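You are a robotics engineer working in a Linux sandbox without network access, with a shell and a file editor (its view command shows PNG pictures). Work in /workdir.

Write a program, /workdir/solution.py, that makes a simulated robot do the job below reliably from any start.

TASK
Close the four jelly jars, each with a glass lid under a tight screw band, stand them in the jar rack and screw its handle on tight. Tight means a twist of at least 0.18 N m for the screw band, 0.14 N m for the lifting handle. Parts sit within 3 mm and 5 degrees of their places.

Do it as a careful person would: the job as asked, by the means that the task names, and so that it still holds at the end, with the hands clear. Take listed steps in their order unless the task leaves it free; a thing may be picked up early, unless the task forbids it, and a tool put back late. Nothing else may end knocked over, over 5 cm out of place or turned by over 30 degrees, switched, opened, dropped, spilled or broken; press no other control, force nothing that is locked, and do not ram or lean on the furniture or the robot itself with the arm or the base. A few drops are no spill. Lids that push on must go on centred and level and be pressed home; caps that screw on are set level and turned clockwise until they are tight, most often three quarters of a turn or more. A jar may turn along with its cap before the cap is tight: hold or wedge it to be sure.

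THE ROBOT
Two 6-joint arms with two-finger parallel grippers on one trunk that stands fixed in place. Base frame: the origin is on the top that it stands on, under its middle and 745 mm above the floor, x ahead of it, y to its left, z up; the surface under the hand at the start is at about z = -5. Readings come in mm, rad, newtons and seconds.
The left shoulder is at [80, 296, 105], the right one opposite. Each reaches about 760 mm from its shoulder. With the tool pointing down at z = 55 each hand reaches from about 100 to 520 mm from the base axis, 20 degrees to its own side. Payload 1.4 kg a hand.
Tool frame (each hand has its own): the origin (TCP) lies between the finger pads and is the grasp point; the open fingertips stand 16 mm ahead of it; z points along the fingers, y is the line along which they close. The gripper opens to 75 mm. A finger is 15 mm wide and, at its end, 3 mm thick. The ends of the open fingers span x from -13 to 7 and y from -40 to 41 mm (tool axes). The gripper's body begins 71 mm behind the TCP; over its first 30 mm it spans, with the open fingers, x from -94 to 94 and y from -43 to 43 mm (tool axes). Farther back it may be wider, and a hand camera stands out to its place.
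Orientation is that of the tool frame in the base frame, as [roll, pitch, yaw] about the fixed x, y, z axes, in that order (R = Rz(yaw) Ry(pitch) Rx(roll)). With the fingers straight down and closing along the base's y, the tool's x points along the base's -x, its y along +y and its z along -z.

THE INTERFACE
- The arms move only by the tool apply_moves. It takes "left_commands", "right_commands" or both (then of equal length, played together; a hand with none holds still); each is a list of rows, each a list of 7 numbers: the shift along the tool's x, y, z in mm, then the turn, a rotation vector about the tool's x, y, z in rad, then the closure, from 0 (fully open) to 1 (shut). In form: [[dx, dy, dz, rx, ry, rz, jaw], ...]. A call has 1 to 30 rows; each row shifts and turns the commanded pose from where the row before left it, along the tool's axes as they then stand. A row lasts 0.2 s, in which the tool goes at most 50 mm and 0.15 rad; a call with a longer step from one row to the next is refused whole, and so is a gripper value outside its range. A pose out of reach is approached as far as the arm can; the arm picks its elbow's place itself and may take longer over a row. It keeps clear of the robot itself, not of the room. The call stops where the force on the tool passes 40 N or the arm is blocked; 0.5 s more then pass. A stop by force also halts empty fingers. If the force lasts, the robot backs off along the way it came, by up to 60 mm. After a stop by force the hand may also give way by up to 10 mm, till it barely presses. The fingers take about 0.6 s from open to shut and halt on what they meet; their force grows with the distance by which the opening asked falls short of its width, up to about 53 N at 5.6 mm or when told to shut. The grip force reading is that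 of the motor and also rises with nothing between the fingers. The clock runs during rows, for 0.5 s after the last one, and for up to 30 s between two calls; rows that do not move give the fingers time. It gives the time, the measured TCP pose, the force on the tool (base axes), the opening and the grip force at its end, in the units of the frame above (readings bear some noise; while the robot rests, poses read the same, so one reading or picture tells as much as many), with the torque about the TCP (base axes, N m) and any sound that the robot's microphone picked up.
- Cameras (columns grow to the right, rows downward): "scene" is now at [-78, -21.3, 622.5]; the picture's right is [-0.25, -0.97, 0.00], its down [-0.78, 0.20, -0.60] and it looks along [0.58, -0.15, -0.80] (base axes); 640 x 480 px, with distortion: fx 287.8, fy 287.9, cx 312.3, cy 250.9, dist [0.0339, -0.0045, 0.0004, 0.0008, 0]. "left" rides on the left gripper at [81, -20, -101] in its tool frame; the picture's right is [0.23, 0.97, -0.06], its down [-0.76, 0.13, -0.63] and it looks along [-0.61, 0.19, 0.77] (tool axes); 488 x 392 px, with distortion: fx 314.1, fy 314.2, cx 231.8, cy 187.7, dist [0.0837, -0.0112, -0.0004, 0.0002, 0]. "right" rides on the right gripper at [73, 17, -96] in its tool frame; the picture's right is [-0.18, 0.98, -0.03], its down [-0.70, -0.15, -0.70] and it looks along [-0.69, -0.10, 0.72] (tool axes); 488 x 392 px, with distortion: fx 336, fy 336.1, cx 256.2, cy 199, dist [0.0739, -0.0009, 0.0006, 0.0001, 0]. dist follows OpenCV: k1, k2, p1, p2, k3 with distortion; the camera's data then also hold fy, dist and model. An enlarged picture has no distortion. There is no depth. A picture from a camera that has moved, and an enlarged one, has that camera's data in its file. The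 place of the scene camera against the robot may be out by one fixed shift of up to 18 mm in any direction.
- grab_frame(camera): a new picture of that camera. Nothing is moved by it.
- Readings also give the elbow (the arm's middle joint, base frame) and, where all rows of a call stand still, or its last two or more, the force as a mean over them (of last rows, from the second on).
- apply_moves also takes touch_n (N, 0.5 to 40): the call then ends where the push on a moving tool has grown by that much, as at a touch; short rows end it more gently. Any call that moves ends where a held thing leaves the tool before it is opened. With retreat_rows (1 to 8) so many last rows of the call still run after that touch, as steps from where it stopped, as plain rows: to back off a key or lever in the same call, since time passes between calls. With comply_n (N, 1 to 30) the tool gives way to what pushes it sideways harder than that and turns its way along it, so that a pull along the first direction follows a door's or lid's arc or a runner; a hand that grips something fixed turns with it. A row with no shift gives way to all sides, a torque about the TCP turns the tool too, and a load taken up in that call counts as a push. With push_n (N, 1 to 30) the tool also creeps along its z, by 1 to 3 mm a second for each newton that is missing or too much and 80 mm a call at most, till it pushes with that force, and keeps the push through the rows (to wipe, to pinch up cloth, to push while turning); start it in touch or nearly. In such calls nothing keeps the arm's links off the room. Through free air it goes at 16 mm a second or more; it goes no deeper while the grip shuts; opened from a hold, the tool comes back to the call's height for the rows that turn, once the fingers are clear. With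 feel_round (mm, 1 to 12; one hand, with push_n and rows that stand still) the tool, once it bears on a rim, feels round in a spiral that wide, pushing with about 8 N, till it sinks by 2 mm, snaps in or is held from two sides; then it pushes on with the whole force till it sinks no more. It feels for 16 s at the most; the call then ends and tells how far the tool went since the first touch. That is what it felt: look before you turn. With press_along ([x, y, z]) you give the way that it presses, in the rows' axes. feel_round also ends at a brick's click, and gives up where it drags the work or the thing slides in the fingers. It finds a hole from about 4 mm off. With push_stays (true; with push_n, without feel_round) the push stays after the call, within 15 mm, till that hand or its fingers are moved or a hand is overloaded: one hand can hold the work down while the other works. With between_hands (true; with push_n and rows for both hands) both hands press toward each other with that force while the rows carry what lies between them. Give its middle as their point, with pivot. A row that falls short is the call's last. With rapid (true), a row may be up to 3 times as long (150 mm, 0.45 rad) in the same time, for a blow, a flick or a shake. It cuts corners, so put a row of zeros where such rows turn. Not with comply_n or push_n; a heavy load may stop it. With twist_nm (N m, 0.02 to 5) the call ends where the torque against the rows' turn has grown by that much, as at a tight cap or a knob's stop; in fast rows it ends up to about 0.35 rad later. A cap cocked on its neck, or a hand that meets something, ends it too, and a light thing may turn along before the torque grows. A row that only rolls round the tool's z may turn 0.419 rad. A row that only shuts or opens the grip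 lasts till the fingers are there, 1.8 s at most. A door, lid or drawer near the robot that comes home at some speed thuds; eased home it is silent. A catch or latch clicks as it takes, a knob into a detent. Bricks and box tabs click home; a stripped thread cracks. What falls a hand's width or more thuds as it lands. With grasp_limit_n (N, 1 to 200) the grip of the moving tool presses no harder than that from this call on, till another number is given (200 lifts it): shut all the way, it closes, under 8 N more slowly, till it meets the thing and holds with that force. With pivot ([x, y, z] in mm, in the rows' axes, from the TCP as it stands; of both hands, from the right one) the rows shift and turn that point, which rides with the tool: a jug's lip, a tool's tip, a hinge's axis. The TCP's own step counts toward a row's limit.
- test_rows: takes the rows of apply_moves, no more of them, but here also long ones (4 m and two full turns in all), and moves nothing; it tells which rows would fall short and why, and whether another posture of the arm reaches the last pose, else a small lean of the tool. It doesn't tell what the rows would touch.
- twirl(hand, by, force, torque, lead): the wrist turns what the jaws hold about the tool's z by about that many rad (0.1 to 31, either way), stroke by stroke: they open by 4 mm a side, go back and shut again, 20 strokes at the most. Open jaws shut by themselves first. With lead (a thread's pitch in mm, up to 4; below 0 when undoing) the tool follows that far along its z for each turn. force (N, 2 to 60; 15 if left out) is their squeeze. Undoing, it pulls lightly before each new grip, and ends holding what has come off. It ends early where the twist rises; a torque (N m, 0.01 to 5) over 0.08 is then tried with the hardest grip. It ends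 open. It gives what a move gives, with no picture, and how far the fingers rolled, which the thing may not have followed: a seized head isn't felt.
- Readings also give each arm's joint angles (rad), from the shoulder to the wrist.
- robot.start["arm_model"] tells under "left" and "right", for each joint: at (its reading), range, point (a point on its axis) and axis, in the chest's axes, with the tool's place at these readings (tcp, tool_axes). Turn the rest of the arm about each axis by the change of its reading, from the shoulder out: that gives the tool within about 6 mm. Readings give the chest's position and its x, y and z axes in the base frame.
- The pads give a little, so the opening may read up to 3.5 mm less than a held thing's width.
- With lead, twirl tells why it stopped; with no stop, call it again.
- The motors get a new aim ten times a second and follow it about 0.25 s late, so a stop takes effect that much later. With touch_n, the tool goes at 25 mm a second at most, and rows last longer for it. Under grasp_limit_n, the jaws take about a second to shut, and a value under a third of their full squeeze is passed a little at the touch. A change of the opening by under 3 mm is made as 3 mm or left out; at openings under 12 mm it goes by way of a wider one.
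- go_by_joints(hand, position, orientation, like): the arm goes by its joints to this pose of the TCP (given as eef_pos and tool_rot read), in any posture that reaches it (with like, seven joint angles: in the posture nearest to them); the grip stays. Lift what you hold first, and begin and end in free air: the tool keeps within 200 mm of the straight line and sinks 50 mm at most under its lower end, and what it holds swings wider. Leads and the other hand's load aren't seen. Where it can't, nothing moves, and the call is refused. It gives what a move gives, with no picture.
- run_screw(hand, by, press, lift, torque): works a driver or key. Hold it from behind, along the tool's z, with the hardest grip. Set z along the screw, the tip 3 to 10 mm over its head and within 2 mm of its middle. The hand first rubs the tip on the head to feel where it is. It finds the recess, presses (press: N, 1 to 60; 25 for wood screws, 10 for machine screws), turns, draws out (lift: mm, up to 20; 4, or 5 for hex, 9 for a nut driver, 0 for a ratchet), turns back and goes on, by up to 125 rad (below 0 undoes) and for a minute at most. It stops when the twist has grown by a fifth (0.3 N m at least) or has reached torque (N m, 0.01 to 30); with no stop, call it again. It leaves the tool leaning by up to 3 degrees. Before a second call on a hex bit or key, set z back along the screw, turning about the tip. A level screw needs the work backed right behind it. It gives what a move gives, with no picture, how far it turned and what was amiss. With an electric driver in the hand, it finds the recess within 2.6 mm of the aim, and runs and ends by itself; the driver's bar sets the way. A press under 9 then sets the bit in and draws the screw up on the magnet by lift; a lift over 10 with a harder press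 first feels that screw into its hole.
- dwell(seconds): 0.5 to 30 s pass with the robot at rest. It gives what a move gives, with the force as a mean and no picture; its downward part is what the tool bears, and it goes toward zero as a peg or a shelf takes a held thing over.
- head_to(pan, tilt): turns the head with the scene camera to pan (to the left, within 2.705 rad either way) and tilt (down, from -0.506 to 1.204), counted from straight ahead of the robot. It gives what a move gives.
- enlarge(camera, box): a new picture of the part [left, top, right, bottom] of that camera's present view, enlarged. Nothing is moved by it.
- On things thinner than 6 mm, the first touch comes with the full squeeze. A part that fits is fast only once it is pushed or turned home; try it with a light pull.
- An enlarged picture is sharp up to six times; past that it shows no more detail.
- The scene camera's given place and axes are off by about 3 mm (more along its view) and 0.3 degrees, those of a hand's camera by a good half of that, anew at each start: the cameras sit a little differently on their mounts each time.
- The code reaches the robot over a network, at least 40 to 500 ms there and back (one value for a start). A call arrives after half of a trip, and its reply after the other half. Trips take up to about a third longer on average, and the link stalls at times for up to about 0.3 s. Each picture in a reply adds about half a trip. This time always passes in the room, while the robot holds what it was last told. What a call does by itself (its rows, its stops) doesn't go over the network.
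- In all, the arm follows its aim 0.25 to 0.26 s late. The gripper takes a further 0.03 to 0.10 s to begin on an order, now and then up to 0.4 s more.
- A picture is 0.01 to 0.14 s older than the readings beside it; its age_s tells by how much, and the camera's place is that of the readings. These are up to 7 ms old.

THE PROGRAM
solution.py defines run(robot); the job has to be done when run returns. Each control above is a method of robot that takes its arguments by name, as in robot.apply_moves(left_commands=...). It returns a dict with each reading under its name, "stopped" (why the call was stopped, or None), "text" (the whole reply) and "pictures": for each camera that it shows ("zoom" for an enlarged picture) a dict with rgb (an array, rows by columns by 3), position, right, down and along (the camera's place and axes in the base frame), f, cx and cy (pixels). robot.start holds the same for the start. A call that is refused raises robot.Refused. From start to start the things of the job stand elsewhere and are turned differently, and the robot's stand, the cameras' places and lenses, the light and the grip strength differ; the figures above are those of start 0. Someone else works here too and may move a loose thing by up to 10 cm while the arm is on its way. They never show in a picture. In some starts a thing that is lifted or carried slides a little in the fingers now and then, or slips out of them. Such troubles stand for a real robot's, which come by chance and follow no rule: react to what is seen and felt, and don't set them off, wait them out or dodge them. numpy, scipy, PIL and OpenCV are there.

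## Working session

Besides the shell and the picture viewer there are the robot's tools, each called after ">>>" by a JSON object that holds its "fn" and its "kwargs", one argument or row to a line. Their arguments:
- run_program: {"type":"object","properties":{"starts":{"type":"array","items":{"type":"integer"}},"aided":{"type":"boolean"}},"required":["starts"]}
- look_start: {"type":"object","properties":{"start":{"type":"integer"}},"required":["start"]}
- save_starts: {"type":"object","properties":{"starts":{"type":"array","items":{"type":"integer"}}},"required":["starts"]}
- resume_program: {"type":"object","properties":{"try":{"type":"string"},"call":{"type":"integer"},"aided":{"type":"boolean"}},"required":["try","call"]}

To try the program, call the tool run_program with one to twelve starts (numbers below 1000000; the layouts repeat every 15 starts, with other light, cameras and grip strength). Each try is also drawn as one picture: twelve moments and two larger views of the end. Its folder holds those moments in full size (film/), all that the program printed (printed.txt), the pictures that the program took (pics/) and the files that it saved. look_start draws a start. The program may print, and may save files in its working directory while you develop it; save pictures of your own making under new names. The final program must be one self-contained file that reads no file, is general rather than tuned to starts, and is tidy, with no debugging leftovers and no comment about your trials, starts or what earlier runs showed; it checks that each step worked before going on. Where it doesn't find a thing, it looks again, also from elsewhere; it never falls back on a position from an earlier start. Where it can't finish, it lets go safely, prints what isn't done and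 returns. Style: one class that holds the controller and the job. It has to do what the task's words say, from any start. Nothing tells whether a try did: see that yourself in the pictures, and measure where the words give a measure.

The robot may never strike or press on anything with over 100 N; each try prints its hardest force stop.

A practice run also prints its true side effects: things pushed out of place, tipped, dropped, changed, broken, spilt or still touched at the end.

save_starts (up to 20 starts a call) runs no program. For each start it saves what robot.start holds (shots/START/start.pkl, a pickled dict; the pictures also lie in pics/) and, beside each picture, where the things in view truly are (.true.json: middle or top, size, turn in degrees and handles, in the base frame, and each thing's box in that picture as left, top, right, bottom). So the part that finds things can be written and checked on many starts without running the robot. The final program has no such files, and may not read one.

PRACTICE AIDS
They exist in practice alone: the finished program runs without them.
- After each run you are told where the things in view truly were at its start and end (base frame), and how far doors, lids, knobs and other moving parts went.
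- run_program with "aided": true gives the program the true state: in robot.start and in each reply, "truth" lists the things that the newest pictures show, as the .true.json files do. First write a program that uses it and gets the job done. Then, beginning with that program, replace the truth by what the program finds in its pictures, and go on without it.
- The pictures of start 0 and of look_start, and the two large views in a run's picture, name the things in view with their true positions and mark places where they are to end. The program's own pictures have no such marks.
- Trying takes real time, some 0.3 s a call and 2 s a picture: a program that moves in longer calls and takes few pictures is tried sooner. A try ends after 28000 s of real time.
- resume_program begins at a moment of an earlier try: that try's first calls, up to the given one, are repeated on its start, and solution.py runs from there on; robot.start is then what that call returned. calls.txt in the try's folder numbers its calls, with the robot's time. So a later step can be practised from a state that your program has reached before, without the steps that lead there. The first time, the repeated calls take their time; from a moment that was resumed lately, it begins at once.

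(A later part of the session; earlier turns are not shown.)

```bash
cd /workdir && cat dev/00_head.py dev/10_arm.py
```

```text
"""Close four jelly jars, stand them in the jar rack and screw the rack's handle on.

Lengths are in mm and angles in rad.  Poses are 4 x 4 matrices, often stacked.  The world
frame has the axes of the robot's base and z = 0 on the table.
"""
import itertools
from types import SimpleNamespace

import cv2
import numpy as np
from numpy.linalg import inv, norm
from scipy.optimize import least_squares
from scipy.spatial import cKDTree
from scipy.spatial.transform import Rotation

X, Y, Z = 0, 1, 2
DEG = np.pi / 180

# The robot.
SIDES = {"left": -1, "right": 1}
JOINT_MIN = np.array([-2.583, -1.536, 0.6, -1.536, 0.25, -2.059])
JOINT_MAX = np.array([3.019, 2.059, 2.9, 1.536, 2.9, 2.059])
PARKED = np.array([0.0, -0.55, 1.52, 0.55, np.pi / 2, 0.0])
LEVERS = np.array([400, 400, 350, 250, 200, 100])
DOWN = np.diag([-1.0, 1.0, -1.0, 1.0])
FULL_OPENING = 75.0

# The rack.
PLATE_RADIUS, PLATE_TOP = 110.0, 4.0
HOLE_PITCH = 13.2
RING_OFFSET, RING_HEIGHT = 49.5, 23.5
POST_TOP = 131.0

# Radius and height of each kind of thing.
SIZES = {"jar": (28.0, 82.0), "lid": (21.5, 15.0), "band": (26.0, 21.0), "handle": (31.0, 42.0),
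         "rack": (PLATE_RADIUS, PLATE_TOP + RING_HEIGHT)}
FINGER_SECTIONS = [((-2, 8), (-0.5, 4), 17), ((-70, 11), (-0.5, 27), -60)]
OPEN, LIDDED, BANDED, THREADED, TIGHT, RACKED = range(6)
COVERS = ("lid", "band")
JAR_HEIGHTS = (82.0, 91.0, 100.0, 97.5, 94.0, 94.0)
JAR_SHOULDER, BAR_HEIGHT = 68.0, 33.4
HEAD_PANS = (0.0, -0.65, 0.65)
COUNTS = {"jar": 4, "lid": 4, "band": 4, "handle": 1}
CLUTTER_HEIGHT = 270.0
GRIPS = {"jar": (48, 0), "lid": (10, 10), "band": (11, 8), "handle": (BAR_HEIGHT, 9)}
WIDTHS = {"jar": (54.5, 50.4), "lid": (41.2,), "band": (50.4,), "handle": (59, 16)}
SEATS = {"lid": (76.0, 6.0), "band": (79.0, 12.0), "handle": (123.7, 6.0)}
CARRY_TILTS = np.arange(-10, 66, 5) * DEG
GOOD_FIT, FAIR_FIT = 0.55, 0.38
MOST_STEPS, MOST_SETBACKS = 110, 6
LIFT = 18.0
SQUEEZE = 40
ROLL = 1.9
BAND_PITCH, HANDLE_PITCH = 3.6, 1.25
BAND_TWIST, HANDLE_TWIST = 0.25, 0.21
HOLD_HEIGHT = 27.0
CELL = 10.0
CELLS = np.moveaxis(np.mgrid[-100:1000:CELL, -1100:1100:CELL, 0:1][..., 0], 0, -1)


def shift(x=0.0, y=0.0, z=0.0):
    """Translations; the arguments broadcast."""
    x, y, z = np.broadcast_arrays(x, y, z)
    pose = np.tile(np.eye(4), x.shape + (1, 1))
    pose[..., X, 3], pose[..., Y, 3], pose[..., Z, 3] = x, y, z
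    return pose


def shift_to(points):
    return shift(*np.moveaxis(np.asarray(points, float), -1, 0))


def turn(axis, angle):
    """Rotations about a coordinate axis."""
    pose = np.tile(np.eye(4), np.shape(angle) + (1, 1))
    a, b = (axis + 1) % 3, (axis + 2) % 3
    pose[..., a, a] = pose[..., b, b] = np.cos(angle)
    pose[..., b, a], pose[..., a, b] = np.sin(angle), -np.sin(angle)
    return pose


def pose_of(rotation, position):
    pose = shift_to(position)
    pose[..., :3, :3] = rotation.as_matrix()
    return pose


def small_move(change):
    """The pose for a shift and a rotation vector."""
    return pose_of(Rotation.from_rotvec(change[..., 3:]), change[..., :3])


def rotation_vector(pose):
    return Rotation.from_matrix(pose[..., :3, :3]).as_rotvec()


def origin(pose):
    return pose[..., :3, 3]


def moved(pose, points):
    """Points (n x 3) given in each of the poses, in the poses' parent frame."""
    return np.asarray(points, float) @ np.swapaxes(pose[..., :3, :3], -1, -2) + origin(pose)[..., None, :]


def round_angles(count):
    return np.arange(count) * 2 * np.pi / count


def circle(radius, height=0.0, count=48):
    angles = round_angles(count)
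    return np.stack([radius * np.cos(angles), radius * np.sin(angles), np.full(count, height)], -1)


def apart(first, second):
    """Distances between points as seen from above."""
    return norm(np.asarray(first)[..., :2] - np.asarray(second)[..., :2], axis=-1)


def levelled(pose, height):
    """The upright pose at that height with the place and heading of a pose."""
    return shift(*origin(pose)[:2], height) @ turn(Z, np.arctan2(-pose[X, Y], pose[Y, Y]))


def rims(*sizes):
    """Points on circles round the z axis, each given by radius and height."""
    return np.vstack([circle(radius, height, 72) for radius, height in sizes])


HEADINGS = turn(Z, round_angles(24))
BALL = np.concatenate([np.roll(circle(1.0, count=12), k, axis=1) for k in range(3)])

# The ways each kind of thing may rest on the table, the usual one first.
RESTS = {"jar": [shift(), shift(z=28) @ turn(Y, -90 * DEG) @ shift(z=-41)], "lid": [shift()], "band": [shift()],
         "handle": [shift(z=8.7) @ turn(Y, -99 * DEG) @ shift(z=-BAR_HEIGHT), shift()]}

# The colour by which each kind is first picked out, and the least share of it.
HUES = {"jar": ("red", 0.15), "lid": ("pale", 0.6), "band": ("gold", 0.15), "handle": ("red", 0.7)}

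# For measuring: convex bodies whose outlines show as edges, each with the mix of log colours that falls
# across its outline (None: any change of colour).
REDNESS, GOLDNESS = (1.0, -1.0, 0.0), (0.8, 0.0, -0.8)
EDGES = {
    "jar": [(rims((24.3, 0.3), (27.55, 3.3), (27.55, 57), (20.3, 81)), None), (rims((17, 68)), REDNESS),
            (rims((17.8, 82)), None)],
    "lid": [(rims((21.15, 6.1), (21.15, 13), (19.7, 15)), None), (rims((21.15, 8.6), (21.15, 13), (19.7, 15)), None)],
    "band": [(rims((25.3, 0), (25.3, 18.2), (23.9, 21)), GOLDNESS), (rims((16.1, 21)), None)],
    "handle": [(moved(shift(z=BAR_HEIGHT) @ turn(X, np.pi / 2), rims((7, -29.4), (8.5, -26.5), (8.5, 26.5), (7, 29.4))), REDNESS),
               (rims((11.8, 1.2), (11.8, 14.3), (4.7, 24)), None)],
}


class JarJob:
    """Controls both arms and the cameras, and does the job.  A step that fails raises RuntimeError."""

    def __init__(self, robot):
        self.robot = robot
        self.reading = robot.start
        self.random = np.random.default_rng(0)
        self.lenses = {name: self.lens(picture) for name, picture in robot.start["pictures"].items()}
        self.arms = [self.new_arm(name) for name in SIDES]
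        self.scene_lift = 0.0
        self.table_colours = {}
        self.on_table = self.searchable = np.zeros(CELLS.shape[:2], bool)
        self.things = [self.new_thing(kind) for kind, count in COUNTS.items() for _ in range(count)]
        self.rack = None
        self.focus = self.things[0]
        self.clutter = np.zeros((0, 4))

    def new_arm(self, name):
        command = self.read_pose(name)
        foot, mount = shift(60.0, -300.0 * SIDES[name], 105.0), inv(command) @ self.lenses[name].given
        return SimpleNamespace(
            name=name, side=SIDES[name], command=command, opening=FULL_OPENING, width=FULL_OPENING,
            offsets=np.zeros(6), given_foot=foot, foot=foot, given_mount=mount, mount=mount, calibrated=False,
            load=None, load_pose=None, refused=[])

    @staticmethod
    def new_thing(kind):
        radius, height = SIZES[kind]
        return SimpleNamespace(kind=kind, radius=radius, height=height, pose=None, lost=True, stage=OPEN,
                               failures=0, moves=0)

    @staticmethod
    def set_stage(thing, stage):
        thing.stage = stage
        if thing.kind == "jar":
            thing.height = JAR_HEIGHTS[stage]

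    def other(self, arm):
        return self.arms[arm is self.arms[0]]

    def nearest_arm(self, pose):
        return min(self.arms, key=lambda arm: apart(origin(pose), self.base(arm)))

    # ---------------------------------------------------------------- kinematics

    @staticmethod
    def base(arm):
        return origin(arm.foot)

    def links(self, arm, joints):
        """World poses of upper arm, forearm, wrist and tool at these joint angles."""
        q, side = np.moveaxis(joints, -1, 0), arm.side
        upper = arm.foot @ turn(Z, side * q[0]) @ shift(20) @ turn(Y, q[1])
        fore = upper @ shift(z=264) @ turn(Y, q[2])
        wrist = fore @ shift(-60, 0, 245) @ turn(Y, q[3]) @ shift(z=73.7)
        tool = wrist @ turn(X, side * (q[4] - np.pi / 2)) @ turn(Z, side * q[5]) @ shift(44, 0, 166.6)
        return upper, fore, wrist, tool

    def angles(self, arm, poses):
        """Joint angles for world poses of the tool, without regard to their limits."""
        poses = inv(arm.foot) @ poses
        wrist = origin(poses @ shift(-44, 0, -166.6))
        heading = np.arctan2(wrist[..., Y], wrist[..., X])
        local = turn(Z, -heading) @ poses
        pitch = (np.arctan2(local[..., X, Z], local[..., Z, Z]) + 1) % (2 * np.pi) - 1
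        lean = np.arcsin(np.clip(-local[..., Y, Z], -1, 1))
        roll = np.arctan2(local[..., Y, X], local[..., Y, Y])
        out = np.hypot(wrist[..., X], wrist[..., Y]) - 20 - 73.7 * np.sin(pitch)
        up = wrist[..., Z] - 73.7 * np.cos(pitch)
        upper, fore, crank = 264.0, np.hypot(60, 245), np.arctan2(60, 245)
        bend = np.arccos(np.clip((out ** 2 + up ** 2 - upper ** 2 - fore ** 2) / (2 * upper * fore), -1, 1))
        shoulder = np.arctan2(out, up) - np.arctan2(fore * np.sin(bend), upper + fore * np.cos(bend))
        return np.stack([arm.side * heading, shoulder, bend + crank, pitch - shoulder - bend - crank,
                         np.pi / 2 + arm.side * lean, arm.side * roll], -1)

    def solve(self, arm, poses):
        """True joint angles for world poses of the tool; NaN where they are out of reach."""
        joints = self.angles(arm, poses)
        return np.where(self.joint_room(arm, joints)[..., None] > 0.015, joints, np.nan)

    @staticmethod
    def joint_room(arm, joints):
        motors = joints - arm.offsets
        return np.minimum(motors - JOINT_MIN, JOINT_MAX - motors).min(-1)

    def read_pose(self, name):
        rotation = Rotation.from_euler("xyz", self.reading[name + "_tool_rot"])
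        return pose_of(rotation, self.reading[name + "_eef_pos"])

    def joints(self, arm, read_pose=None):
        """True joint angles, now or where the motors read that pose."""
        read_pose = self.read_pose(arm.name) if read_pose is None else read_pose
        return self.angles(arm, arm.foot @ inv(arm.given_foot) @ read_pose) + arm.offsets

    def tool(self, arm, read_pose=None):
        """True world pose of the tool, now or where the motors read that pose."""
        return self.links(arm, self.joints(arm, read_pose))[-1]

    # ---------------------------------------------------------------- moving

    def send(self, arm, steps, **options):
        """One call of apply_moves; returns whether a rising twist ended it."""
        rows = [[*map(float, step), float(1 - arm.opening / FULL_OPENING)] for step in steps]
        self.reading = self.robot.apply_moves(**{arm.name + "_commands": rows}, **options)
        arm.width = self.reading[arm.name + "_grip_width"]
        stopped = self.reading["stopped"]
        if "would meet" in self.reading["text"]:
            arm.refused.append(self.joints(arm))
            raise RuntimeError(f"the {arm.name} arm came too near the robot")
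        if stopped:
            self.accept_pose(arm)
            if "torque grew" not in stopped and "feel_round" not in options:
                raise RuntimeError(f"the {arm.name} arm was held up: {stopped}")
        return bool(stopped)

    def play(self, arm, joints, **options):
        """Drive through rows of true joint angles; returns whether a rising twist ended it."""
        commands = arm.given_foot @ inv(arm.foot) @ self.links(arm, joints - arm.offsets)[-1]
        for first in range(0, len(commands), 30):
            part = commands[first:first + 30]
            steps = inv(np.concatenate([[arm.command], part[:-1]])) @ part
            arm.command = part[-1]
            if self.send(arm, np.hstack([origin(steps), rotation_vector(steps)]), **options):
                return True
        return False

    def accept_pose(self, arm):
        """Count further moves from where the tool has got to."""
        arm.command = self.read_pose(arm.name)

    def timed(self, arm, path, speed):
        """Rows along a finely sampled path of joint angles, eased at both ends; speed 1 is the limit."""
        poses = self.links(arm, path)[-1]
        steps = inv(poses[:-1]) @ poses[1:]
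        effort = np.maximum(norm(origin(steps), axis=1) / 50, norm(rotation_vector(steps), axis=1) / 0.15)
        clock = np.concatenate([[0], np.cumsum(effort / speed + 1e-6)])
        ticks = np.linspace(0, clock[-1], int(clock[-1]) + 2)
        ticks = np.sort([*ticks[1:], 0.3 * ticks[1], ticks[-1] - 0.3 * ticks[1]])
        return np.stack([np.interp(ticks, clock, column) for column in path.T], -1)

    def follow(self, arm, legs, speed):
        self.play(arm, np.concatenate([self.timed(arm, leg, speed) for leg in legs]))

    def straight(self, arm, goal, speed=0.4):
        """Move the tool along a straight line."""
        poses = self.links(arm, np.linspace(self.joints(arm, arm.command), self.angles(arm, goal), 21))[-1]
        poses[:, :3, 3] = np.linspace(origin(poses[0]), origin(goal), 21)
        path = self.angles(arm, poses)
        if self.joint_room(arm, path).min() < -0.04 or np.abs(np.diff(path, axis=0)).max() > 0.4:
            raise RuntimeError(f"a straight move is out of the {arm.name} arm's reach")
        self.follow(arm, [path], speed)

    def settle(self, arm, goal, within=0.4):
        """Move to a pose and take out what the soft joints fall short, unless the tool bears on something."""
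        self.straight(arm, goal)
        for _ in range(3):
            error = inv(goal) @ self.tool(arm)
            there = norm(origin(error)) < within and norm(rotation_vector(error)) < 2 * within * DEG
            if there or norm(self.reading[arm.name + "_contact_force"]) > 8:
                break
            self.accept_pose(arm)
            self.straight(arm, goal)

    def set_fingers(self, arm, opening, force=200):
        arm.opening = min(opening, FULL_OPENING)
        self.send(arm, np.zeros((2, 6)), grasp_limit_n=force)

    def park(self, arm):
        if np.abs(self.joints(arm) - PARKED).max() > 0.2:
            self.travel(arm, PARKED)
```

```bash
cd /workdir && cat dev/60_job.py
```

```text
    # ---------------------------------------------------------------- screwing

    def rolled(self, arm, poses, roll):
        """Poses turned about the tool's z axis till the last joint stands at that angle, counted clockwise."""
        for _ in range(3):
            poses = poses @ turn(Z, roll - arm.side * (self.angles(arm, poses)[..., 5] - arm.offsets[5]))
        return poses

    def stroke(self, arm, axis, angle, pitch, step, **options):
        """Swing the tool clockwise about the z axis of a frame, down a thread of that pitch, by a step a row.
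        Returns whether a rising twist ended it."""
        start = inv(axis) @ self.tool(arm, arm.command)
        angles = np.linspace(0, angle, int(abs(angle) / step) + 2)[1:]
        joints = self.angles(arm, axis @ shift(z=-pitch * angles / (2 * np.pi)) @ turn(Z, -angles) @ start)
        return self.play(arm, joints, **options)

    def tighten(self, arm, axis, angle, pitch, twist):
        """A stroke that ends at a twist; returns whether it did and a slow second try meets that twist again."""
        return (self.stroke(arm, axis, angle, pitch, 0.065, twist_nm=twist)
                and self.stroke(arm, axis, 12 * DEG, 0.0, 0.02, twist_nm=twist))

    def roll_to(self, arm, roll):
        """Axis and angle of the stroke about the tool's own z that brings the last joint to that angle."""
        tool = self.tool(arm, arm.command)
        now = arm.side * (self.joints(arm, arm.command)[5] - arm.offsets[5])
        extra = rotation_vector(inv(tool @ turn(Z, roll - now)) @ self.rolled(arm, tool, roll))[Z]
        return tool @ DOWN, roll - now + extra

    def regrip_band(self, arm, jar):
        """Turn the open hand back and grip the band anew.  A jar in the air sags when left to the other hand."""
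        self.set_fingers(arm, FULL_OPENING)
        self.stroke(arm, *self.roll_to(arm, -ROLL), 0.0, 0.14)
        if arm.load:
            tool, grip = self.tool(arm), self.grips(jar, by_band=True)
            arm.load_pose = inv(tool) @ shift(z=-5) @ tool @ inv(grip)
            self.see_load(arm, (5, 5, 6, 1, 1, 0.1), 9)
            way, arm.load_pose = origin(tool @ arm.load_pose @ grip) - origin(tool), inv(grip)
            self.settle(arm, shift_to(way) @ tool, 1.0)
        self.grasp(arm, jar, SQUEEZE)

    def plan_meeting(self, arm, jar):
        """A pose of a jar in the air at which one hand can turn its band, and the other hand's pose on its body."""
        holder, grip, count = self.other(arm), self.grips(jar, by_band=True), 20000
        places = self.random.uniform((120, -260, 25), (500, 260, 170), (count, 3))
        swing, tilt, side, slant = self.random.uniform((-0.9, 0.2, -0.9, 1.5), (0.9, 0.8, 0.9, 1.8), (count, 4)).T
        heading = np.arctan2(*(places - self.base(arm)).T[1::-1]) + swing
        poses = shift_to(places) @ turn(Z, heading) @ turn(Y, -tilt)
        turns = self.rolled(arm, (poses @ grip)[:, None], np.linspace(-ROLL, ROLL, 5))
        holds = poses @ shift(z=HOLD_HEIGHT) @ turn(Z, np.pi + side) @ turn(Y, -slant) @ DOWN
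        holds = holds[:, None] @ shift(z=[0, -65])
        costs = places[:, Z] / 30 + 4 * tilt + apart(places, origin(jar.pose)) / 100
        costs[np.isnan(np.hstack([self.solve(arm, turns), self.solve(holder, holds)])).any((1, 2))] = np.inf
        order = np.argsort(costs)[:np.isfinite(costs).sum()]
        for batch in np.split(order, range(200, len(order), 200)):
            totals = self.strain(holder, holds[batch], costs[batch], ignore=[jar], grazing=False)
            totals = self.strain(arm, turns[batch], totals, ignore=[jar], load=(jar, inv(grip)), grazing=False)
            for index in batch[np.argsort(totals)[:(totals < costs[batch] + 8).sum()]]:
                gaps = self.clearance(arm, self.angles(arm, turns[index]), ignore=[jar],
                                      others_joints=self.angles(holder, holds[index, 0]))
                if gaps.min() > 14:
                    return poses[index], holds[index, 0]
        raise RuntimeError("there is no room for both hands on a jar")

    # ---------------------------------------------------------------- the job

    def screw_costs(self, arm, jar, poses):
        """How awkward it is for a hand to turn a band on a jar that stands at each of these poses."""
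        grips = shift_to(origin(poses) * (1, 1, 0))[:, None] @ shift(z=[83] * 5 + [127]) @ DOWN
        return self.strain(arm, self.rolled(arm, grips, ROLL * np.array([-1, -0.5, 0, 0.5, 1, -1])), ignore=[jar])

    def close_jar(self, jar):
        """The next step in closing a jar, with the arm to which the least has to be brought."""
        wanted = COVERS[jar.stage:]
        astray = {arm.name: self.screw_costs(arm, jar, jar.pose[None])[0] > 6 for arm in self.arms}

        def errands(arm):
            far = [min(apart(origin(part.pose), self.base(arm)) for part in self.known(kind)) > 490 for kind in wanted]
            return sum(far) + 1.1 * astray[arm.name] + apart(origin(jar.pose), self.base(arm)) / 9000

        arm = min(self.arms, key=errands)
        if astray[arm.name]:
            spots, costs = self.free_spots(jar, arm)
            self.relocate([jar], CARRY_TILTS, spots, costs + 3 * self.screw_costs(arm, jar, spots))
        elif wanted:
            self.cover(arm, jar, wanted[0])
        else:
            self.screw_band(arm, jar)

    def cover(self, receiver, jar, kind):
        """Put a lid or a band on a jar, or else bring one nearer."""
        height, rim = SEATS[kind]
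        goals = shift(*origin(jar.pose)[:2], height) @ HEADINGS
        plan = self.plan_carry(self.known(kind), np.arange(-10, 26, 5) * DEG, goals, rim=rim, onto=jar)
        if not plan:
            self.bring(self.known(kind), receiver)
            return
        arm, part = plan.arm, plan.thing
        self.pick(plan)
        self.locate(arm, jar, shift(z=rim + LIFT) @ plan.goal @ inv(arm.load_pose))
        self.check_load(arm)
        self.seat(arm, shift_to(origin(jar.pose @ shift(z=height)) - origin(plan.goal)) @ plan.goal, rim)
        self.things = [thing for thing in self.things if thing is not part]
        self.set_stage(jar, jar.stage + 1)
        self.let_go(arm, part)
        self.locate(arm, jar, self.tool(arm))

    def screw_band(self, arm, jar):
        """Start a band's thread on the table, then lift the jar by it and tighten it against the other hand."""
        holder = self.other(arm)
        meeting, hold = self.plan_meeting(arm, jar)
        self.take_hold(arm, jar, inv(jar.pose) @ self.rolled(arm, jar.pose @ self.grips(jar, by_band=True), -ROLL))
        if jar.stage == BANDED:
            self.straight(arm, shift(z=-1.5) @ self.tool(arm, arm.command))
            self.stroke(arm, *self.roll_to(arm, ROLL), BAND_PITCH, 0.14)
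            self.set_stage(jar, THREADED)
            self.regrip_band(arm, jar)
        self.lift(arm, jar)
        self.travel(arm, self.rolled(arm, meeting @ self.grips(jar, by_band=True), -ROLL))
        self.check_load(arm)
        hold = shift_to(origin(self.tool(arm) @ arm.load_pose @ shift(z=HOLD_HEIGHT)) - origin(hold)) @ hold
        self.travel(holder, hold @ shift(z=-65))
        try:
            self.settle(holder, hold, 1.0)
            self.grasp(holder, jar)
            for _ in range(6):
                if self.tighten(arm, *self.roll_to(arm, ROLL), BAND_PITCH, BAND_TWIST):
                    self.set_stage(jar, TIGHT)
                    break
                self.regrip_band(arm, jar)
        finally:
            self.set_fingers(arm, 0, SQUEEZE)
            self.set_fingers(holder, FULL_OPENING)
            self.accept_pose(holder)
            self.straight(holder, self.tool(holder) @ shift(z=-65))
        self.park(holder)
        arm.load_pose = inv(self.grips(jar, by_band=True))
        self.put_aside(arm, self.nearest_arm(self.rack))

    def sight_rack(self, arm, near):
        """Go to a pose near the given one and measure from there how far the rack is from its noted place."""
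        self.travel(arm, self.vantage(arm, near, moved(self.rack, rims((40, 0), (PLATE_RADIUS, 0))[::3])))
        seen = self.see_rack(self.look(arm, origin(self.rack), PLATE_RADIUS), self.rack, close=True)
        if seen is None or apart(origin(seen), origin(self.rack)) > 15:
            raise RuntimeError("the rack isn't where it should be")
        return shift_to(origin(seen) - origin(self.rack))

    def rack_jar(self, jars):
        """Stand one of the closed jars in the farthest empty ring, or else bring one nearer."""
        racked = [origin(jar.pose) for jar in self.known("jar") if jar.stage == RACKED]
        rings = origin(self.rack @ HEADINGS[::6] @ shift(RING_OFFSET, RING_OFFSET))
        ring = max((ring for ring in rings if all(apart(ring, place) > 30 for place in racked)),
                   key=lambda ring: apart(ring, self.base(self.nearest_arm(self.rack))))
        plan = self.plan_carry(jars, np.arange(-10, 36, 5) * DEG, shift_to(ring) @ HEADINGS, rim=RING_HEIGHT)
        if not plan:
            self.bring(jars, self.nearest_arm(self.rack))
            return
        arm, jar = plan.arm, plan.thing
        self.pick(plan)
        above = shift(z=RING_HEIGHT + LIFT) @ plan.goal @ inv(arm.load_pose)
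        correction = self.sight_rack(arm, above)
        self.check_load(arm)
        self.seat(arm, correction @ plan.goal, RING_HEIGHT)
        jar.stage = RACKED
        self.let_go(arm, jar)

    def mount_handle(self, handle):
        """Put the standing handle on the rack's stud, or else bring it nearer."""
        height, rim = SEATS["handle"]
        plan = self.plan_carry([handle], np.arange(-10, 36, 5) * DEG, levelled(self.rack, height) @ HEADINGS, rim=rim)
        if not plan:
            self.bring([handle], self.nearest_arm(self.rack))
            return
        arm = plan.arm
        self.pick(plan)
        above = shift(z=rim + LIFT) @ plan.goal @ inv(arm.load_pose)
        correction = self.sight_rack(arm, above)
        self.check_load(arm)
        self.seat(arm, correction @ plan.goal, rim)
        handle.stage = THREADED
        self.let_go(arm, handle)

    def plan_stroke(self, handle):
        """Arm, grip and angle for as long a stroke on the mounted handle as comes easily."""
        grips = (HEADINGS[::6, None] @ self.grips(handle, np.arange(-50, 51, 5) * DEG)).reshape(-1, 4, 4)
        sweeps = np.array([200, 160, 130, 110, 90, 70, 50, 30, 15]) * DEG
        strokes = (handle.pose @ turn(Z, np.linspace(0, -sweeps, 6).T))[:, None] @ grips[:, None]
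        stages = np.concatenate([strokes, self.backed(handle, strokes[:, :, ::5])], 2)
        costs = 20 / sweeps[:, None] + 8 * (1 + grips[:, Z, Z])
        costs = np.array([self.strain(arm, stages, costs, ignore=[handle], width=FULL_OPENING) for arm in self.arms])
        if np.isinf(costs.min()):
            raise RuntimeError("no hand can turn the handle")
        arm, sweep, grip = np.unravel_index(np.argmin(costs), costs.shape)
        return self.arms[arm], grips[grip], sweeps[sweep]

    def screw_handle(self, handle):
        """Give the mounted handle one stroke, which ends early once it is tight."""
        arm, grip, sweep = self.plan_stroke(handle)
        self.take_hold(arm, handle, grip)
        if self.tighten(arm, handle.pose, sweep, HANDLE_PITCH, HANDLE_TWIST):
            handle.stage = TIGHT
        handle.pose = handle.pose @ turn(Z, rotation_vector(inv(handle.pose) @ self.tool(arm) @ inv(grip))[Z])
        self.let_go(arm, handle)

    def next_step(self):
        if self.rack is None:
            self.survey()
        for arm in self.arms:
            if not arm.calibrated:
                self.calibrate(arm)
        if not self.take_stock(self.turn_head(0.0)):
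            self.recover()
        self.search()
        jars = [jar for jar in self.known("jar") if jar.stage != RACKED]
        handle = self.known("handle")[0]
        unclosed = [jar for jar in jars if jar.stage < TIGHT]
        lying = [thing for thing in jars + [handle] * (not unclosed) if not self.upright(thing)]
        if lying:
            self.focus = lying[0]
            self.stand_up(self.focus, self.nearest_arm(self.rack))
        elif unclosed:
            self.focus = min(unclosed, key=lambda jar: (jar.failures // 3, -jar.stage, abs(jar.pose[Y, 3])))
            self.close_jar(self.focus)
        elif jars:
            self.rack_jar(jars)
        elif handle.stage == OPEN:
            self.mount_handle(handle)
        else:
            self.screw_handle(handle)

    def clear_hands(self):
        """Set down whatever a hand still holds and fold the arms away."""
        for arm in sorted(self.arms, key=lambda arm: bool(arm.load)):
            if arm.load and not self.holds(arm, arm.load):
                arm.load.lost, arm.load = True, None
            if arm.load:
                raised = shift(z=RING_HEIGHT) @ self.tool(arm)
                if np.isfinite(self.solve(arm, raised)).all():
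                    self.straight(arm, raised, 0.25)
                self.put_aside(arm, arm)
            self.set_fingers(arm, FULL_OPENING)
            self.park(arm)

    def recover(self):
        """Clear the hands and see anew where everything is."""
        self.clear_hands()
        self.follow_rack()
        for pan in HEAD_PANS:
            self.take_stock(self.turn_head(pan))

    def attempt(self, action):
        """Returns whether an action went through."""
        try:
            action()
        except (RuntimeError, self.robot.Refused) as trouble:
            self.note(trouble)
            self.focus.failures += 1
            return False
        return True

    def put_down_here(self):
        """As a last resort, lower what a hand holds till it bears on whatever is under it, and let go."""
        for arm in self.arms:
            if arm.load:
                for _ in range(5):
                    self.press(arm, 40)
                self.let_go(arm, arm.load)

    def undone(self):
        """What is still to do, in words."""
        stages = [thing.stage for thing in self.things if thing.kind == "jar"]
        handle = next(thing for thing in self.things if thing.kind == "handle")
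        counts = {"jar(s) not closed tight": sum(stage < TIGHT for stage in stages),
                  "jar(s) not in the rack": sum(stage < RACKED for stage in stages),
                  "handle not screwed on tight": int(handle.stage < TIGHT)}
        return ", ".join(f"{count} {words}" for words, count in counts.items() if count)

    def work(self):
        """Do the job step by step, recovering from those that fail, and leave the hands empty and clear."""
        setbacks = 0
        for _ in range(MOST_STEPS):
            if not self.undone() or setbacks > MOST_SETBACKS:
                break
            ready = not setbacks or self.rack is None or self.attempt(self.recover)
            setbacks = 0 if ready and self.attempt(self.next_step) else setbacks + 1
        if self.rack is not None and not self.attempt(self.clear_hands):
            self.attempt(self.put_down_here)
            self.attempt(self.clear_hands)
        print(f"Not done: {self.undone()}." if self.undone() else "Four jars closed and racked, handle tight.")

    def note(self, trouble):
        print("Setback:", trouble)
```

```bash
cd /workdir && cat dev/20_plan.py dev/50_carry.py
```

```text
    # ---------------------------------------------------------------- keeping clear

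    @staticmethod
    def hand_spheres(arm, width):
        """Rows of x, y, z and radius that fill the hand, in the tool frame; the fingers come first."""
        finger = [(3, 2, 12, 4), (2, 4, 0, 6), (-11, 4, -2, 5), (1, 6, -15, 7), (-23, 6, -16, 7), (0, 9, -32, 9),
                  (-18, 9, -32, 9), (-36, 9, -32, 9), (-3, 11, -56, 12), (-30, 11, -56, 12), (-54, 11, -56, 12)]
        spheres = [(x, side * (width / 2 + y), z, r) for x, y, z, r in finger for side in (-1, 1)]
        spheres += [(x, y, -88, 22) for x in (-75, -44, -13) for y in (-23, 23)]
        spheres += [(-44, 0, -130, 38), (-44, 0, -167, 42)]
        camera = origin(arm.mount) + (8, 0, -11)
        return np.array(spheres + [(*camera, 20), (20, camera[Y] / 2, -115, 13), (50, camera[Y], -115, 13)])

    @staticmethod
    def thing_spheres(thing):
        """Rows of x, y, z and radius that fill a thing, in its own frame."""
        if thing.kind == "handle":
            return np.array([(0, 0, 10, 14), (0, -22, 34, 9), (0, 0, 34, 9), (0, 22, 34, 9)], float)
        size = min(thing.height / 2, 13)
        rings = [circle(thing.radius - size + 1, z, 6) for z in {size, thing.height / 2, thing.height - size}]
        return np.insert(np.concatenate(rings), 3, size, axis=1)

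    def spheres(self, arm, joints, width=None, load=None):
        """World centres and radii of spheres that fill load, hand and arm, and how many may graze the table."""
        upper, fore, wrist, tool = self.links(arm, joints)
        hand = self.hand_spheres(arm, arm.width if width is None else width)
        thing, held = load or (arm.load, arm.load_pose)
        grazing = 16
        if thing:
            carried = self.thing_spheres(thing)
            hand = np.vstack([np.column_stack([moved(held, carried[:, :3]), carried[:, 3]]), hand])
            grazing += len(carried)
        parts = [(tool, hand), (wrist, np.array([(-42, 0, 0, 38), (-25, 0, -40, 42), (0, 0, -74, 45)])),
                 (fore, np.array([(-60, 0, z, 42) for z in (40, 95, 145, 195)])),
                 (upper, np.array([(0, 0, 205, 42), (0, 0, 264, 52)]))]
        centres = np.concatenate([moved(frame, rows[:, :3]) for frame, rows in parts], -2)
        return centres, np.concatenate([rows[:, 3] for _, rows in parts]), grazing

    def fixtures(self):
        """Upright cylinders, as rows of x, y, radius and top, round the head's pole and the arms' feet."""
        middle = (self.base(self.arms[0]) + self.base(self.arms[1]))[:2] / 2 - (60, 0)
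        rows = [(*(middle - (22, 0)), 34, 250), (*middle, 58, 48)]
        for arm in self.arms:
            x, y, _ = self.base(arm)
            rows += [(x + 5, y, 55, 160)] + [(x + dx, y + dy, 26, 22) for dx in (-24, 9) for dy in (-88, -52, 52, 88)]
        return rows

    def obstacles(self, ignore=()):
        """Upright cylinders, as rows of x, y, radius and top, round everything on the table."""
        rows = self.fixtures()
        for thing in self.known():
            if not any(thing is other for other in ignore):
                x, y, z = self.middle(thing)
                standing = abs(thing.pose[Z, Z]) > 0.9
                radius = thing.radius if standing else np.hypot(thing.radius, thing.height / 2)
                rows.append((x, y, radius, z + thing.height / 2 if standing else 2 * z))
        x, y, _ = origin(self.rack)
        rows += [(x, y, PLATE_RADIUS, PLATE_TOP + RING_HEIGHT), (x, y, 7, POST_TOP)]
        return np.vstack([rows, self.clutter])

    def clearance(self, arm, joints, ignore=(), width=None, load=None, others_joints=PARKED, grazing=True):
        """Least distance from load, hand and arm to anything else, for each row of joint angles."""
        centres, radii, low = self.spheres(arm, joints, width, load)
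        cylinders = self.obstacles(ignore)
        aside = np.hypot(centres[..., None, X] - cylinders[:, 0], centres[..., None, Y] - cylinders[:, 1])
        aside, above = aside - cylinders[:, 2], centres[..., None, Z] - cylinders[:, 3]
        gaps = np.where((aside > 0) & (above > 0), np.hypot(aside, above), np.maximum(aside, above))
        unseen = max((thing.height + 5 for thing in self.missing() if not arm.load), default=0)
        gaps = np.minimum(gaps.min(-1), centres[..., Z] - unseen + 25 * grazing * (np.arange(len(radii)) < low))
        other_centres, other_radii, _ = self.spheres(self.other(arm), others_joints)
        distances, nearest = cKDTree(other_centres).query(centres, k=6)
        return (np.minimum(gaps, (distances - other_radii[nearest]).min(-1)) - radii).min(-1)

    def strain(self, arm, poses, costs=0.0, **scene):
        """Add to the costs of candidates how awkward each is; its poses lie along the last axis of the stack.
        Those that are impossible, or among many far from the best, get inf."""
        joints = self.solve(arm, poses).reshape(-1, poses.shape[-3], 6)
        wrist = ((joints[..., 4] - np.pi / 2) ** 2 + 0.25 * joints[..., 5] ** 2).mean(-1)
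        cramped = (np.maximum(0.14 - self.joint_room(arm, joints).min(-1), 0) / 0.05) ** 2
        for refused in arm.refused:
            cramped += np.maximum(200 - norm((joints - refused) * LEVERS, axis=-1).min(-1), 0) / 6
        least = np.broadcast_to(costs, poses.shape[:-3]).ravel() + wrist + cramped
        order = np.argsort(least)[:np.isfinite(least).sum()]
        totals = np.full(len(least), np.inf)
        for batch in np.split(order, range(400, len(order), 400)):
            if not len(batch) or least[batch[0]] > totals.min():
                break
            gap = self.clearance(arm, joints[batch], **scene).min(-1)
            totals[batch] = least[batch] + np.where(gap > 1, (np.maximum(22 - gap, 0) / 6) ** 2, np.inf)
        return totals.reshape(poses.shape[:-3])

    def waypoints(self, arm, joints):
        """Joint angles of poses above and behind a pose, to pass through on the way to or from it."""
        pose = self.links(arm, joints)[-1]
        plane = shift_to(origin(pose)) @ turn(Z, arm.side * joints[0])
        up, back, pitch = np.array(list(itertools.product((0, 30, 60, 100, 150, 220), (0, 60, 150),
                                                          (0, 0.2, 0.4, 0.7)))).T
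        found = self.solve(arm, plane @ shift(-back, 0, up) @ turn(Y, -pitch) @ inv(plane) @ pose)[1:]
        return np.vstack([joints, found[np.isfinite(found[:, 0])]])

    def travel(self, arm, goal, margin=25.0):
        """Go to joint angles or a pose by a short way that keeps clear of everything."""
        goal = self.solve(arm, goal) if goal.ndim == 2 else goal
        if np.isnan(goal).any():
            raise RuntimeError(f"a pose is out of the {arm.name} arm's reach")
        self.accept_pose(arm)
        start = self.joints(arm)
        scene = dict(others_joints=self.joints(self.other(arm)), grazing=False)
        ends = np.array([start, goal])
        end_gaps, end_points = self.clearance(arm, ends, **scene), origin(self.links(arm, ends)[-1])

        def crowding(first, last):
            path = np.linspace(first, last, int(norm((last - first) * LEVERS) / 20) + 2)
            gaps = self.clearance(arm, path, **scene)
            from_ends = norm(origin(self.links(arm, path)[-1])[:, None] - end_points, axis=-1)
            escape = np.minimum(0.4 * from_ends, np.maximum(-end_gaps, 0))
            wanted = np.minimum(margin, (end_gaps + escape + 0.2 * from_ends).min(-1))
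            if (gaps < np.minimum(wanted - 3, wanted / 2)).any():
                return np.inf
            return 4 * np.maximum(wanted - gaps, 0).max() ** 2

        def tipping(joints):
            if not arm.load:
                return np.zeros(len(joints))
            return 3000 * (1 - (self.links(arm, joints)[-1] @ arm.load_pose)[:, Z, Z]) * (arm.load.kind == "jar")

        outs, ins = self.waypoints(arm, start), self.waypoints(arm, goal)
        lengths = ((norm((outs - start) * LEVERS, axis=1) + tipping(outs))[:, None]
                   + norm((outs[:, None] - ins) * LEVERS, axis=2) * 0.9
                   + norm((ins - goal) * LEVERS, axis=1) + tipping(ins))
        out_costs, in_costs, best, corners = {}, {}, np.inf, None
        for i, j in zip(*np.unravel_index(np.argsort(lengths, axis=None), lengths.shape)):
            if lengths[i, j] >= best:
                break
            if i not in out_costs:
                out_costs[i] = crowding(start, outs[i])
            if j not in in_costs:
                in_costs[j] = crowding(ins[j], goal)
            cost = lengths[i, j] + out_costs[i] + in_costs[j]
            if cost < best and (cost := cost + crowding(outs[i], ins[j])) < best:
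                best, corners = cost, [start] + [outs[i]] * int(i > 0) + [ins[j]] * int(j > 0) + [goal]
        if corners is None:
            raise RuntimeError(f"there is no free way for the {arm.name} arm")
        self.follow(arm, [np.linspace(a, b, 41) for a, b in zip(corners, corners[1:])], 0.7 if arm.load else 0.88)

    # ---------------------------------------------------------------- picking and placing

    @staticmethod
    def grips(thing, tilts=0.0, by_band=False):
        """Poses of the tool in a thing's frame, tilted about the line of the pads."""
        by_band = by_band or thing.kind == "jar" and thing.stage >= THREADED
        height, ahead = (thing.height - 11, 2) if by_band else GRIPS[thing.kind]
        return shift(z=height) @ turn(Y, -tilts) @ DOWN @ shift(z=-ahead)

    def backed(self, thing, poses):
        """World poses of the tool from which open fingers no longer reach a thing that they held."""
        if thing.kind == "jar":
            return poses @ shift(z=-np.where(poses[..., Z, 3] < JAR_SHOULDER, thing.height - 16, 36))
        return poses @ shift(z=-18 if self.on_rack(thing) else -36)

    def vantage(self, arm, pose, points, **scene):
        """A pose near the given one, and turned the same, from which a hand's camera sees these points best."""
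        view = self.place_camera(self.lenses[arm.name], arm)
        tool = view.pose @ inv(arm.mount)
        visible = self.hand_outline(view, arm, tool)
        if arm.load:
            self.blank(view, visible, moved(tool @ arm.load_pose, self.hull(arm.load)))
        visible = cv2.erode(visible, np.ones((25, 25)), borderType=cv2.BORDER_CONSTANT, borderValue=0)
        offsets = np.mgrid[-100:101:20, -100:101:20, 0:61:20].reshape(3, -1).T
        poses = shift_to(offsets) @ pose
        _, seen = self.seen_share(view, visible, visible, self.project(view, moved(tool @ inv(poses), points)))
        costs = self.strain(arm, poses[:, None], 25 * (1 - seen) + norm(offsets, axis=1) / 20, grazing=False, **scene)
        return poses[np.argmin(costs)] if np.isfinite(costs.min()) else pose

    def locate(self, arm, thing, near):
        """Go to a pose near the given one, measure from there where a thing rests, and check its surroundings."""
        self.travel(arm, self.vantage(arm, near, moved(thing.pose, self.hull(thing)[::7])))
        pose, score = self.measure(arm, thing, thing.pose)
        thing.lost = score < GOOD_FIT - 0.05
        thing.pose = pose = thing.pose if thing.lost else pose
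        if not self.take_stock(self.look(arm)) or thing.lost or thing.pose is not pose:
            raise RuntimeError(f"a {thing.kind} or something near it isn't where it was")

    @staticmethod
    def holds(arm, thing):
        """Whether the opening of the fingers is that of a square hold on the thing."""
        return np.abs(np.subtract(WIDTHS[thing.kind], arm.width)).min() < 3

    def grasp(self, arm, thing, force=200):
        self.set_fingers(arm, 0, force)
        if not self.holds(arm, thing):
            self.set_fingers(arm, FULL_OPENING)
            raise RuntimeError(f"the {arm.name} hand missed a {thing.kind}")

    def take_hold(self, arm, thing, grip):
        self.focus = thing
        self.park(self.other(arm))
        self.locate(arm, thing, self.backed(thing, thing.pose @ grip))
        self.travel(arm, self.backed(thing, thing.pose @ grip), margin=10)
        self.settle(arm, thing.pose @ grip)
        self.grasp(arm, thing, SQUEEZE)

    def lift(self, arm, thing):
        """Raise a thing that the fingers have shut on."""
        held = inv(self.tool(arm)) @ thing.pose
        arm.load, arm.load_pose = thing, shift(y=-(held @ shift(z=norm(origin(held))))[Y, 3]) @ held
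        self.straight(arm, shift(z=LIFT) @ self.tool(arm), 0.25)

    def see_load(self, arm, spreads, reach):
        """Measure where the load is against the tool; returns whether it was seen."""
        thing, pose = arm.load, self.tool(arm) @ arm.load_pose
        view = self.look(arm, origin(pose @ shift(z=thing.height / 2)), np.hypot(thing.radius, thing.height / 2) + 8)
        tool = view.pose @ inv(arm.mount)
        edges = [(moved(arm.load_pose, body), mix) for body, mix in self.edges(thing)]
        slid, score = self.fit(view, edges, tool, spreads, reach, view.visible)
        if score > FAIR_FIT:
            arm.load_pose = inv(tool) @ slid @ arm.load_pose
        return score > FAIR_FIT

    def check_load(self, arm):
        if not self.see_load(arm, (4, 1, 3, 0.7, 3, 0.7), 6):
            raise RuntimeError(f"a {arm.load.kind} has slipped in the {arm.name} hand")

    def press(self, arm, depth, **options):
        """Lower the load till it bears on something, by at least that depth if it can; returns its pose."""
        down = [float(value) for value in -self.tool(arm)[Z, :3]]
        self.send(arm, np.zeros((min(5 + int(depth / 1.3), 30), 6)), push_n=5, press_along=down, **options)
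        self.accept_pose(arm)
        return self.tool(arm) @ arm.load_pose

    def seat(self, arm, goal, rim):
        """Lower the load to a pose inside a rim of that height, and feel for the way in if it lands on the rim."""
        above = shift(z=rim + 7) @ goal @ inv(arm.load_pose)
        self.travel(arm, above, margin=10)
        self.settle(arm, above)
        for depth, options in ((rim + 7, {}), (0, {"feel_round": 5}), (0, {})):
            if self.press(arm, depth, **options)[Z, 3] < goal[Z, 3] + 0.55 * rim:
                return
        self.straight(arm, above, 0.25)
        raise RuntimeError(f"a {arm.load.kind} doesn't go down into its place")

    def let_go(self, arm, thing):
        if arm.load:
            pose = self.tool(arm) @ arm.load_pose
            thing.pose = levelled(pose, pose[Z, 3]) if pose[Z, Z] > 0.9 else pose
        arm.load = None
        self.set_fingers(arm, FULL_OPENING)
        self.straight(arm, self.backed(thing, self.tool(arm)))

    def pick_costs(self, arm, thing, poses, grips):
        """How awkward it is to pick a thing at each of these poses with each of these grips."""
        picks = poses[..., None, :, :] @ grips
        stages = np.stack([picks, self.backed(thing, picks), shift(z=LIFT) @ picks], -3)
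        return self.strain(arm, stages, ignore=[thing], width=FULL_OPENING)

    def put_costs(self, arm, thing, goals, grips, costs, rim=0.0, onto=None):
        """How awkward it is to put a thing at each of these poses with each of these grips."""
        puts = goals[:, None] @ grips
        stages = np.stack([puts, self.backed(thing, puts), shift(z=rim + LIFT) @ puts], -3)
        return self.strain(arm, stages, costs, ignore=[thing, onto], width=FULL_OPENING)

    def plan_carry(self, things, tilts, goals, costs=0.0, **place):
        """The easiest way for either arm to take one of these things to one of the goals, or None."""
        plans = []
        for arm, thing in itertools.product(self.arms, things):
            spins = HEADINGS[::12 if not self.upright(thing) else 6 if thing.kind == "handle" else 1]
            grips = self.grips(thing, tilts)
            picks = self.pick_costs(arm, thing, thing.pose @ spins, grips)
            hides_nut = (thing.kind == "handle") * np.abs(spins[:, X, Y, None])
            picks += 6 * hides_nut + self.random.uniform(0, 3 * thing.failures, picks.shape)
            extra = picks.min(0) + (tilts / (18 * DEG)) ** 2 * self.upright(thing) + np.reshape(costs, (-1, 1))
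            puts = self.put_costs(arm, thing, goals, grips, extra + thing.failures, **place)
            goal, grip = np.unravel_index(np.argmin(puts), puts.shape)
            if np.isfinite(puts[goal, grip]):
                spin = spins[np.argmin(picks[:, grip])]
                plans.append(SimpleNamespace(cost=puts[goal, grip], arm=arm, thing=thing, grip=spin @ grips[grip],
                                             goal=goals[goal] @ inv(spin)))
        return min(plans, key=lambda plan: plan.cost, default=None)

    def pick(self, plan):
        self.take_hold(plan.arm, plan.thing, plan.grip)
        self.lift(plan.arm, plan.thing)

    def free_spots(self, thing, arm):
        """Upright poses on bare table in every heading, with costs that favour room and an arm's easy reach."""
        places = CELLS[::3, ::3][self.on_table[::3, ::3]]
        cylinders = self.obstacles([thing])
        gaps = apart(places[:, None], cylinders) - cylinders[:, 2] - thing.radius
        reach, way = apart(places, self.base(arm)), apart(places, origin(thing.pose))
        costs = (((np.maximum(100 - gaps, 0) / 30) ** 2).max(1) + np.maximum(170 - places[:, X], 0) / 10
                 + (np.maximum(np.abs(reach - 265) - 65, 0) / 15) ** 2 + way / 150)
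        free = np.flatnonzero(gaps.min(1) > 25)
        best = free[np.union1d(np.argsort(costs[free])[:50], np.argsort((costs + way / 25)[free])[:20])]
        return (shift_to(places[best])[:, None] @ HEADINGS[::2]).reshape(-1, 4, 4), np.repeat(costs[best], 12)

    def set_down(self, arm, goal):
        self.travel(arm, shift(z=LIFT) @ goal @ inv(arm.load_pose))
        self.see_load(arm, (5, 1, 5, 0.7, 4, 0.7), 8)
        self.straight(arm, shift(z=8) @ goal @ inv(arm.load_pose))
        if self.press(arm, 12)[Z, 3] > goal[Z, 3] + 10:
            raise RuntimeError(f"something is in the way under a {arm.load.kind}")
        self.let_go(arm, arm.load)

    def put_aside(self, arm, receiver):
        """Set the load down as it was picked up, if possible within an arm's easy reach."""
        thing = arm.load
        goals, costs = self.free_spots(thing, receiver)
        goals = goals @ min(RESTS[thing.kind], key=lambda rest: abs(rest[Z, Z] - thing.pose[Z, Z]))
        costs = self.put_costs(arm, thing, goals, inv(arm.load_pose)[None], costs[:, None])
        if np.isinf(costs.min()):
            raise RuntimeError(f"there is no room for a {thing.kind}")
        self.set_down(arm, goals[np.argmin(costs)])

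    def plan_clearing(self, thing):
        """A way to move one of a thing's neighbours away from it, or None."""
        place = self.middle(thing)
        for other in sorted(self.known(), key=lambda other: apart(self.middle(other), place))[1:4]:
            if self.upright(other) and not self.on_rack(other) and apart(self.middle(other), place) < 170:
                spots, costs = self.free_spots(other, self.nearest_arm(other.pose))
                costs += np.maximum(220 - apart(origin(spots), place), 0) / 4
                if plan := self.plan_carry([other], CARRY_TILTS, spots, costs):
                    return plan
        return None

    def relocate(self, things, tilts, goals, costs):
        """Move one of these things to one of the goals, or else make room for that."""
        plan = self.plan_carry(things, tilts, goals, costs) or self.plan_clearing(things[0])
        if not plan:
            raise RuntimeError(f"no hand gets at a {things[0].kind}")
        self.pick(plan)
        self.set_down(plan.arm, plan.goal)
        plan.thing.moves += 1

    def bring(self, things, receiver):
        """Move one of these like things into an arm's easy reach."""
        nearest = min(things, key=lambda thing: apart(origin(thing.pose), self.base(receiver)))
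        self.relocate(things, CARRY_TILTS, *self.free_spots(nearest, receiver))

    def stand_up(self, thing, receiver):
        """Stand up a thing that lies on its side, or else lay it where that can be done next."""
        lying = min(RESTS[thing.kind], key=lambda rest: rest[Z, Z])
        spots, costs = self.free_spots(thing, receiver)
        tips = np.array([0, -7, 7, -14, 14]) * DEG
        stands = shift(z=12 * np.abs(np.sin(tips))) @ turn(Y, tips)
        raising = self.grips(thing, np.array([-60, -54, 64, 68]) * DEG)
        later = self.pick_costs(receiver, thing, spots[:, None] @ lying @ HEADINGS[::12], raising).min((1, 2))
        later = np.minimum(later, 25) + 8 * (1 + thing.moves)
        goals = np.concatenate([(spots[:, None] @ stands).reshape(-1, 4, 4), spots @ lying])
        costs = np.concatenate([(costs[:, None] + (tips / (8 * DEG)) ** 2).ravel(), costs + later])
        tilts = np.array([-129, -114, -99, -84, -69, -63, -59, -55, -51, 55, 60, 64, 68, 84, 99, 114, 129, 144]) * DEG
        self.relocate([thing], tilts, goals, costs)
```

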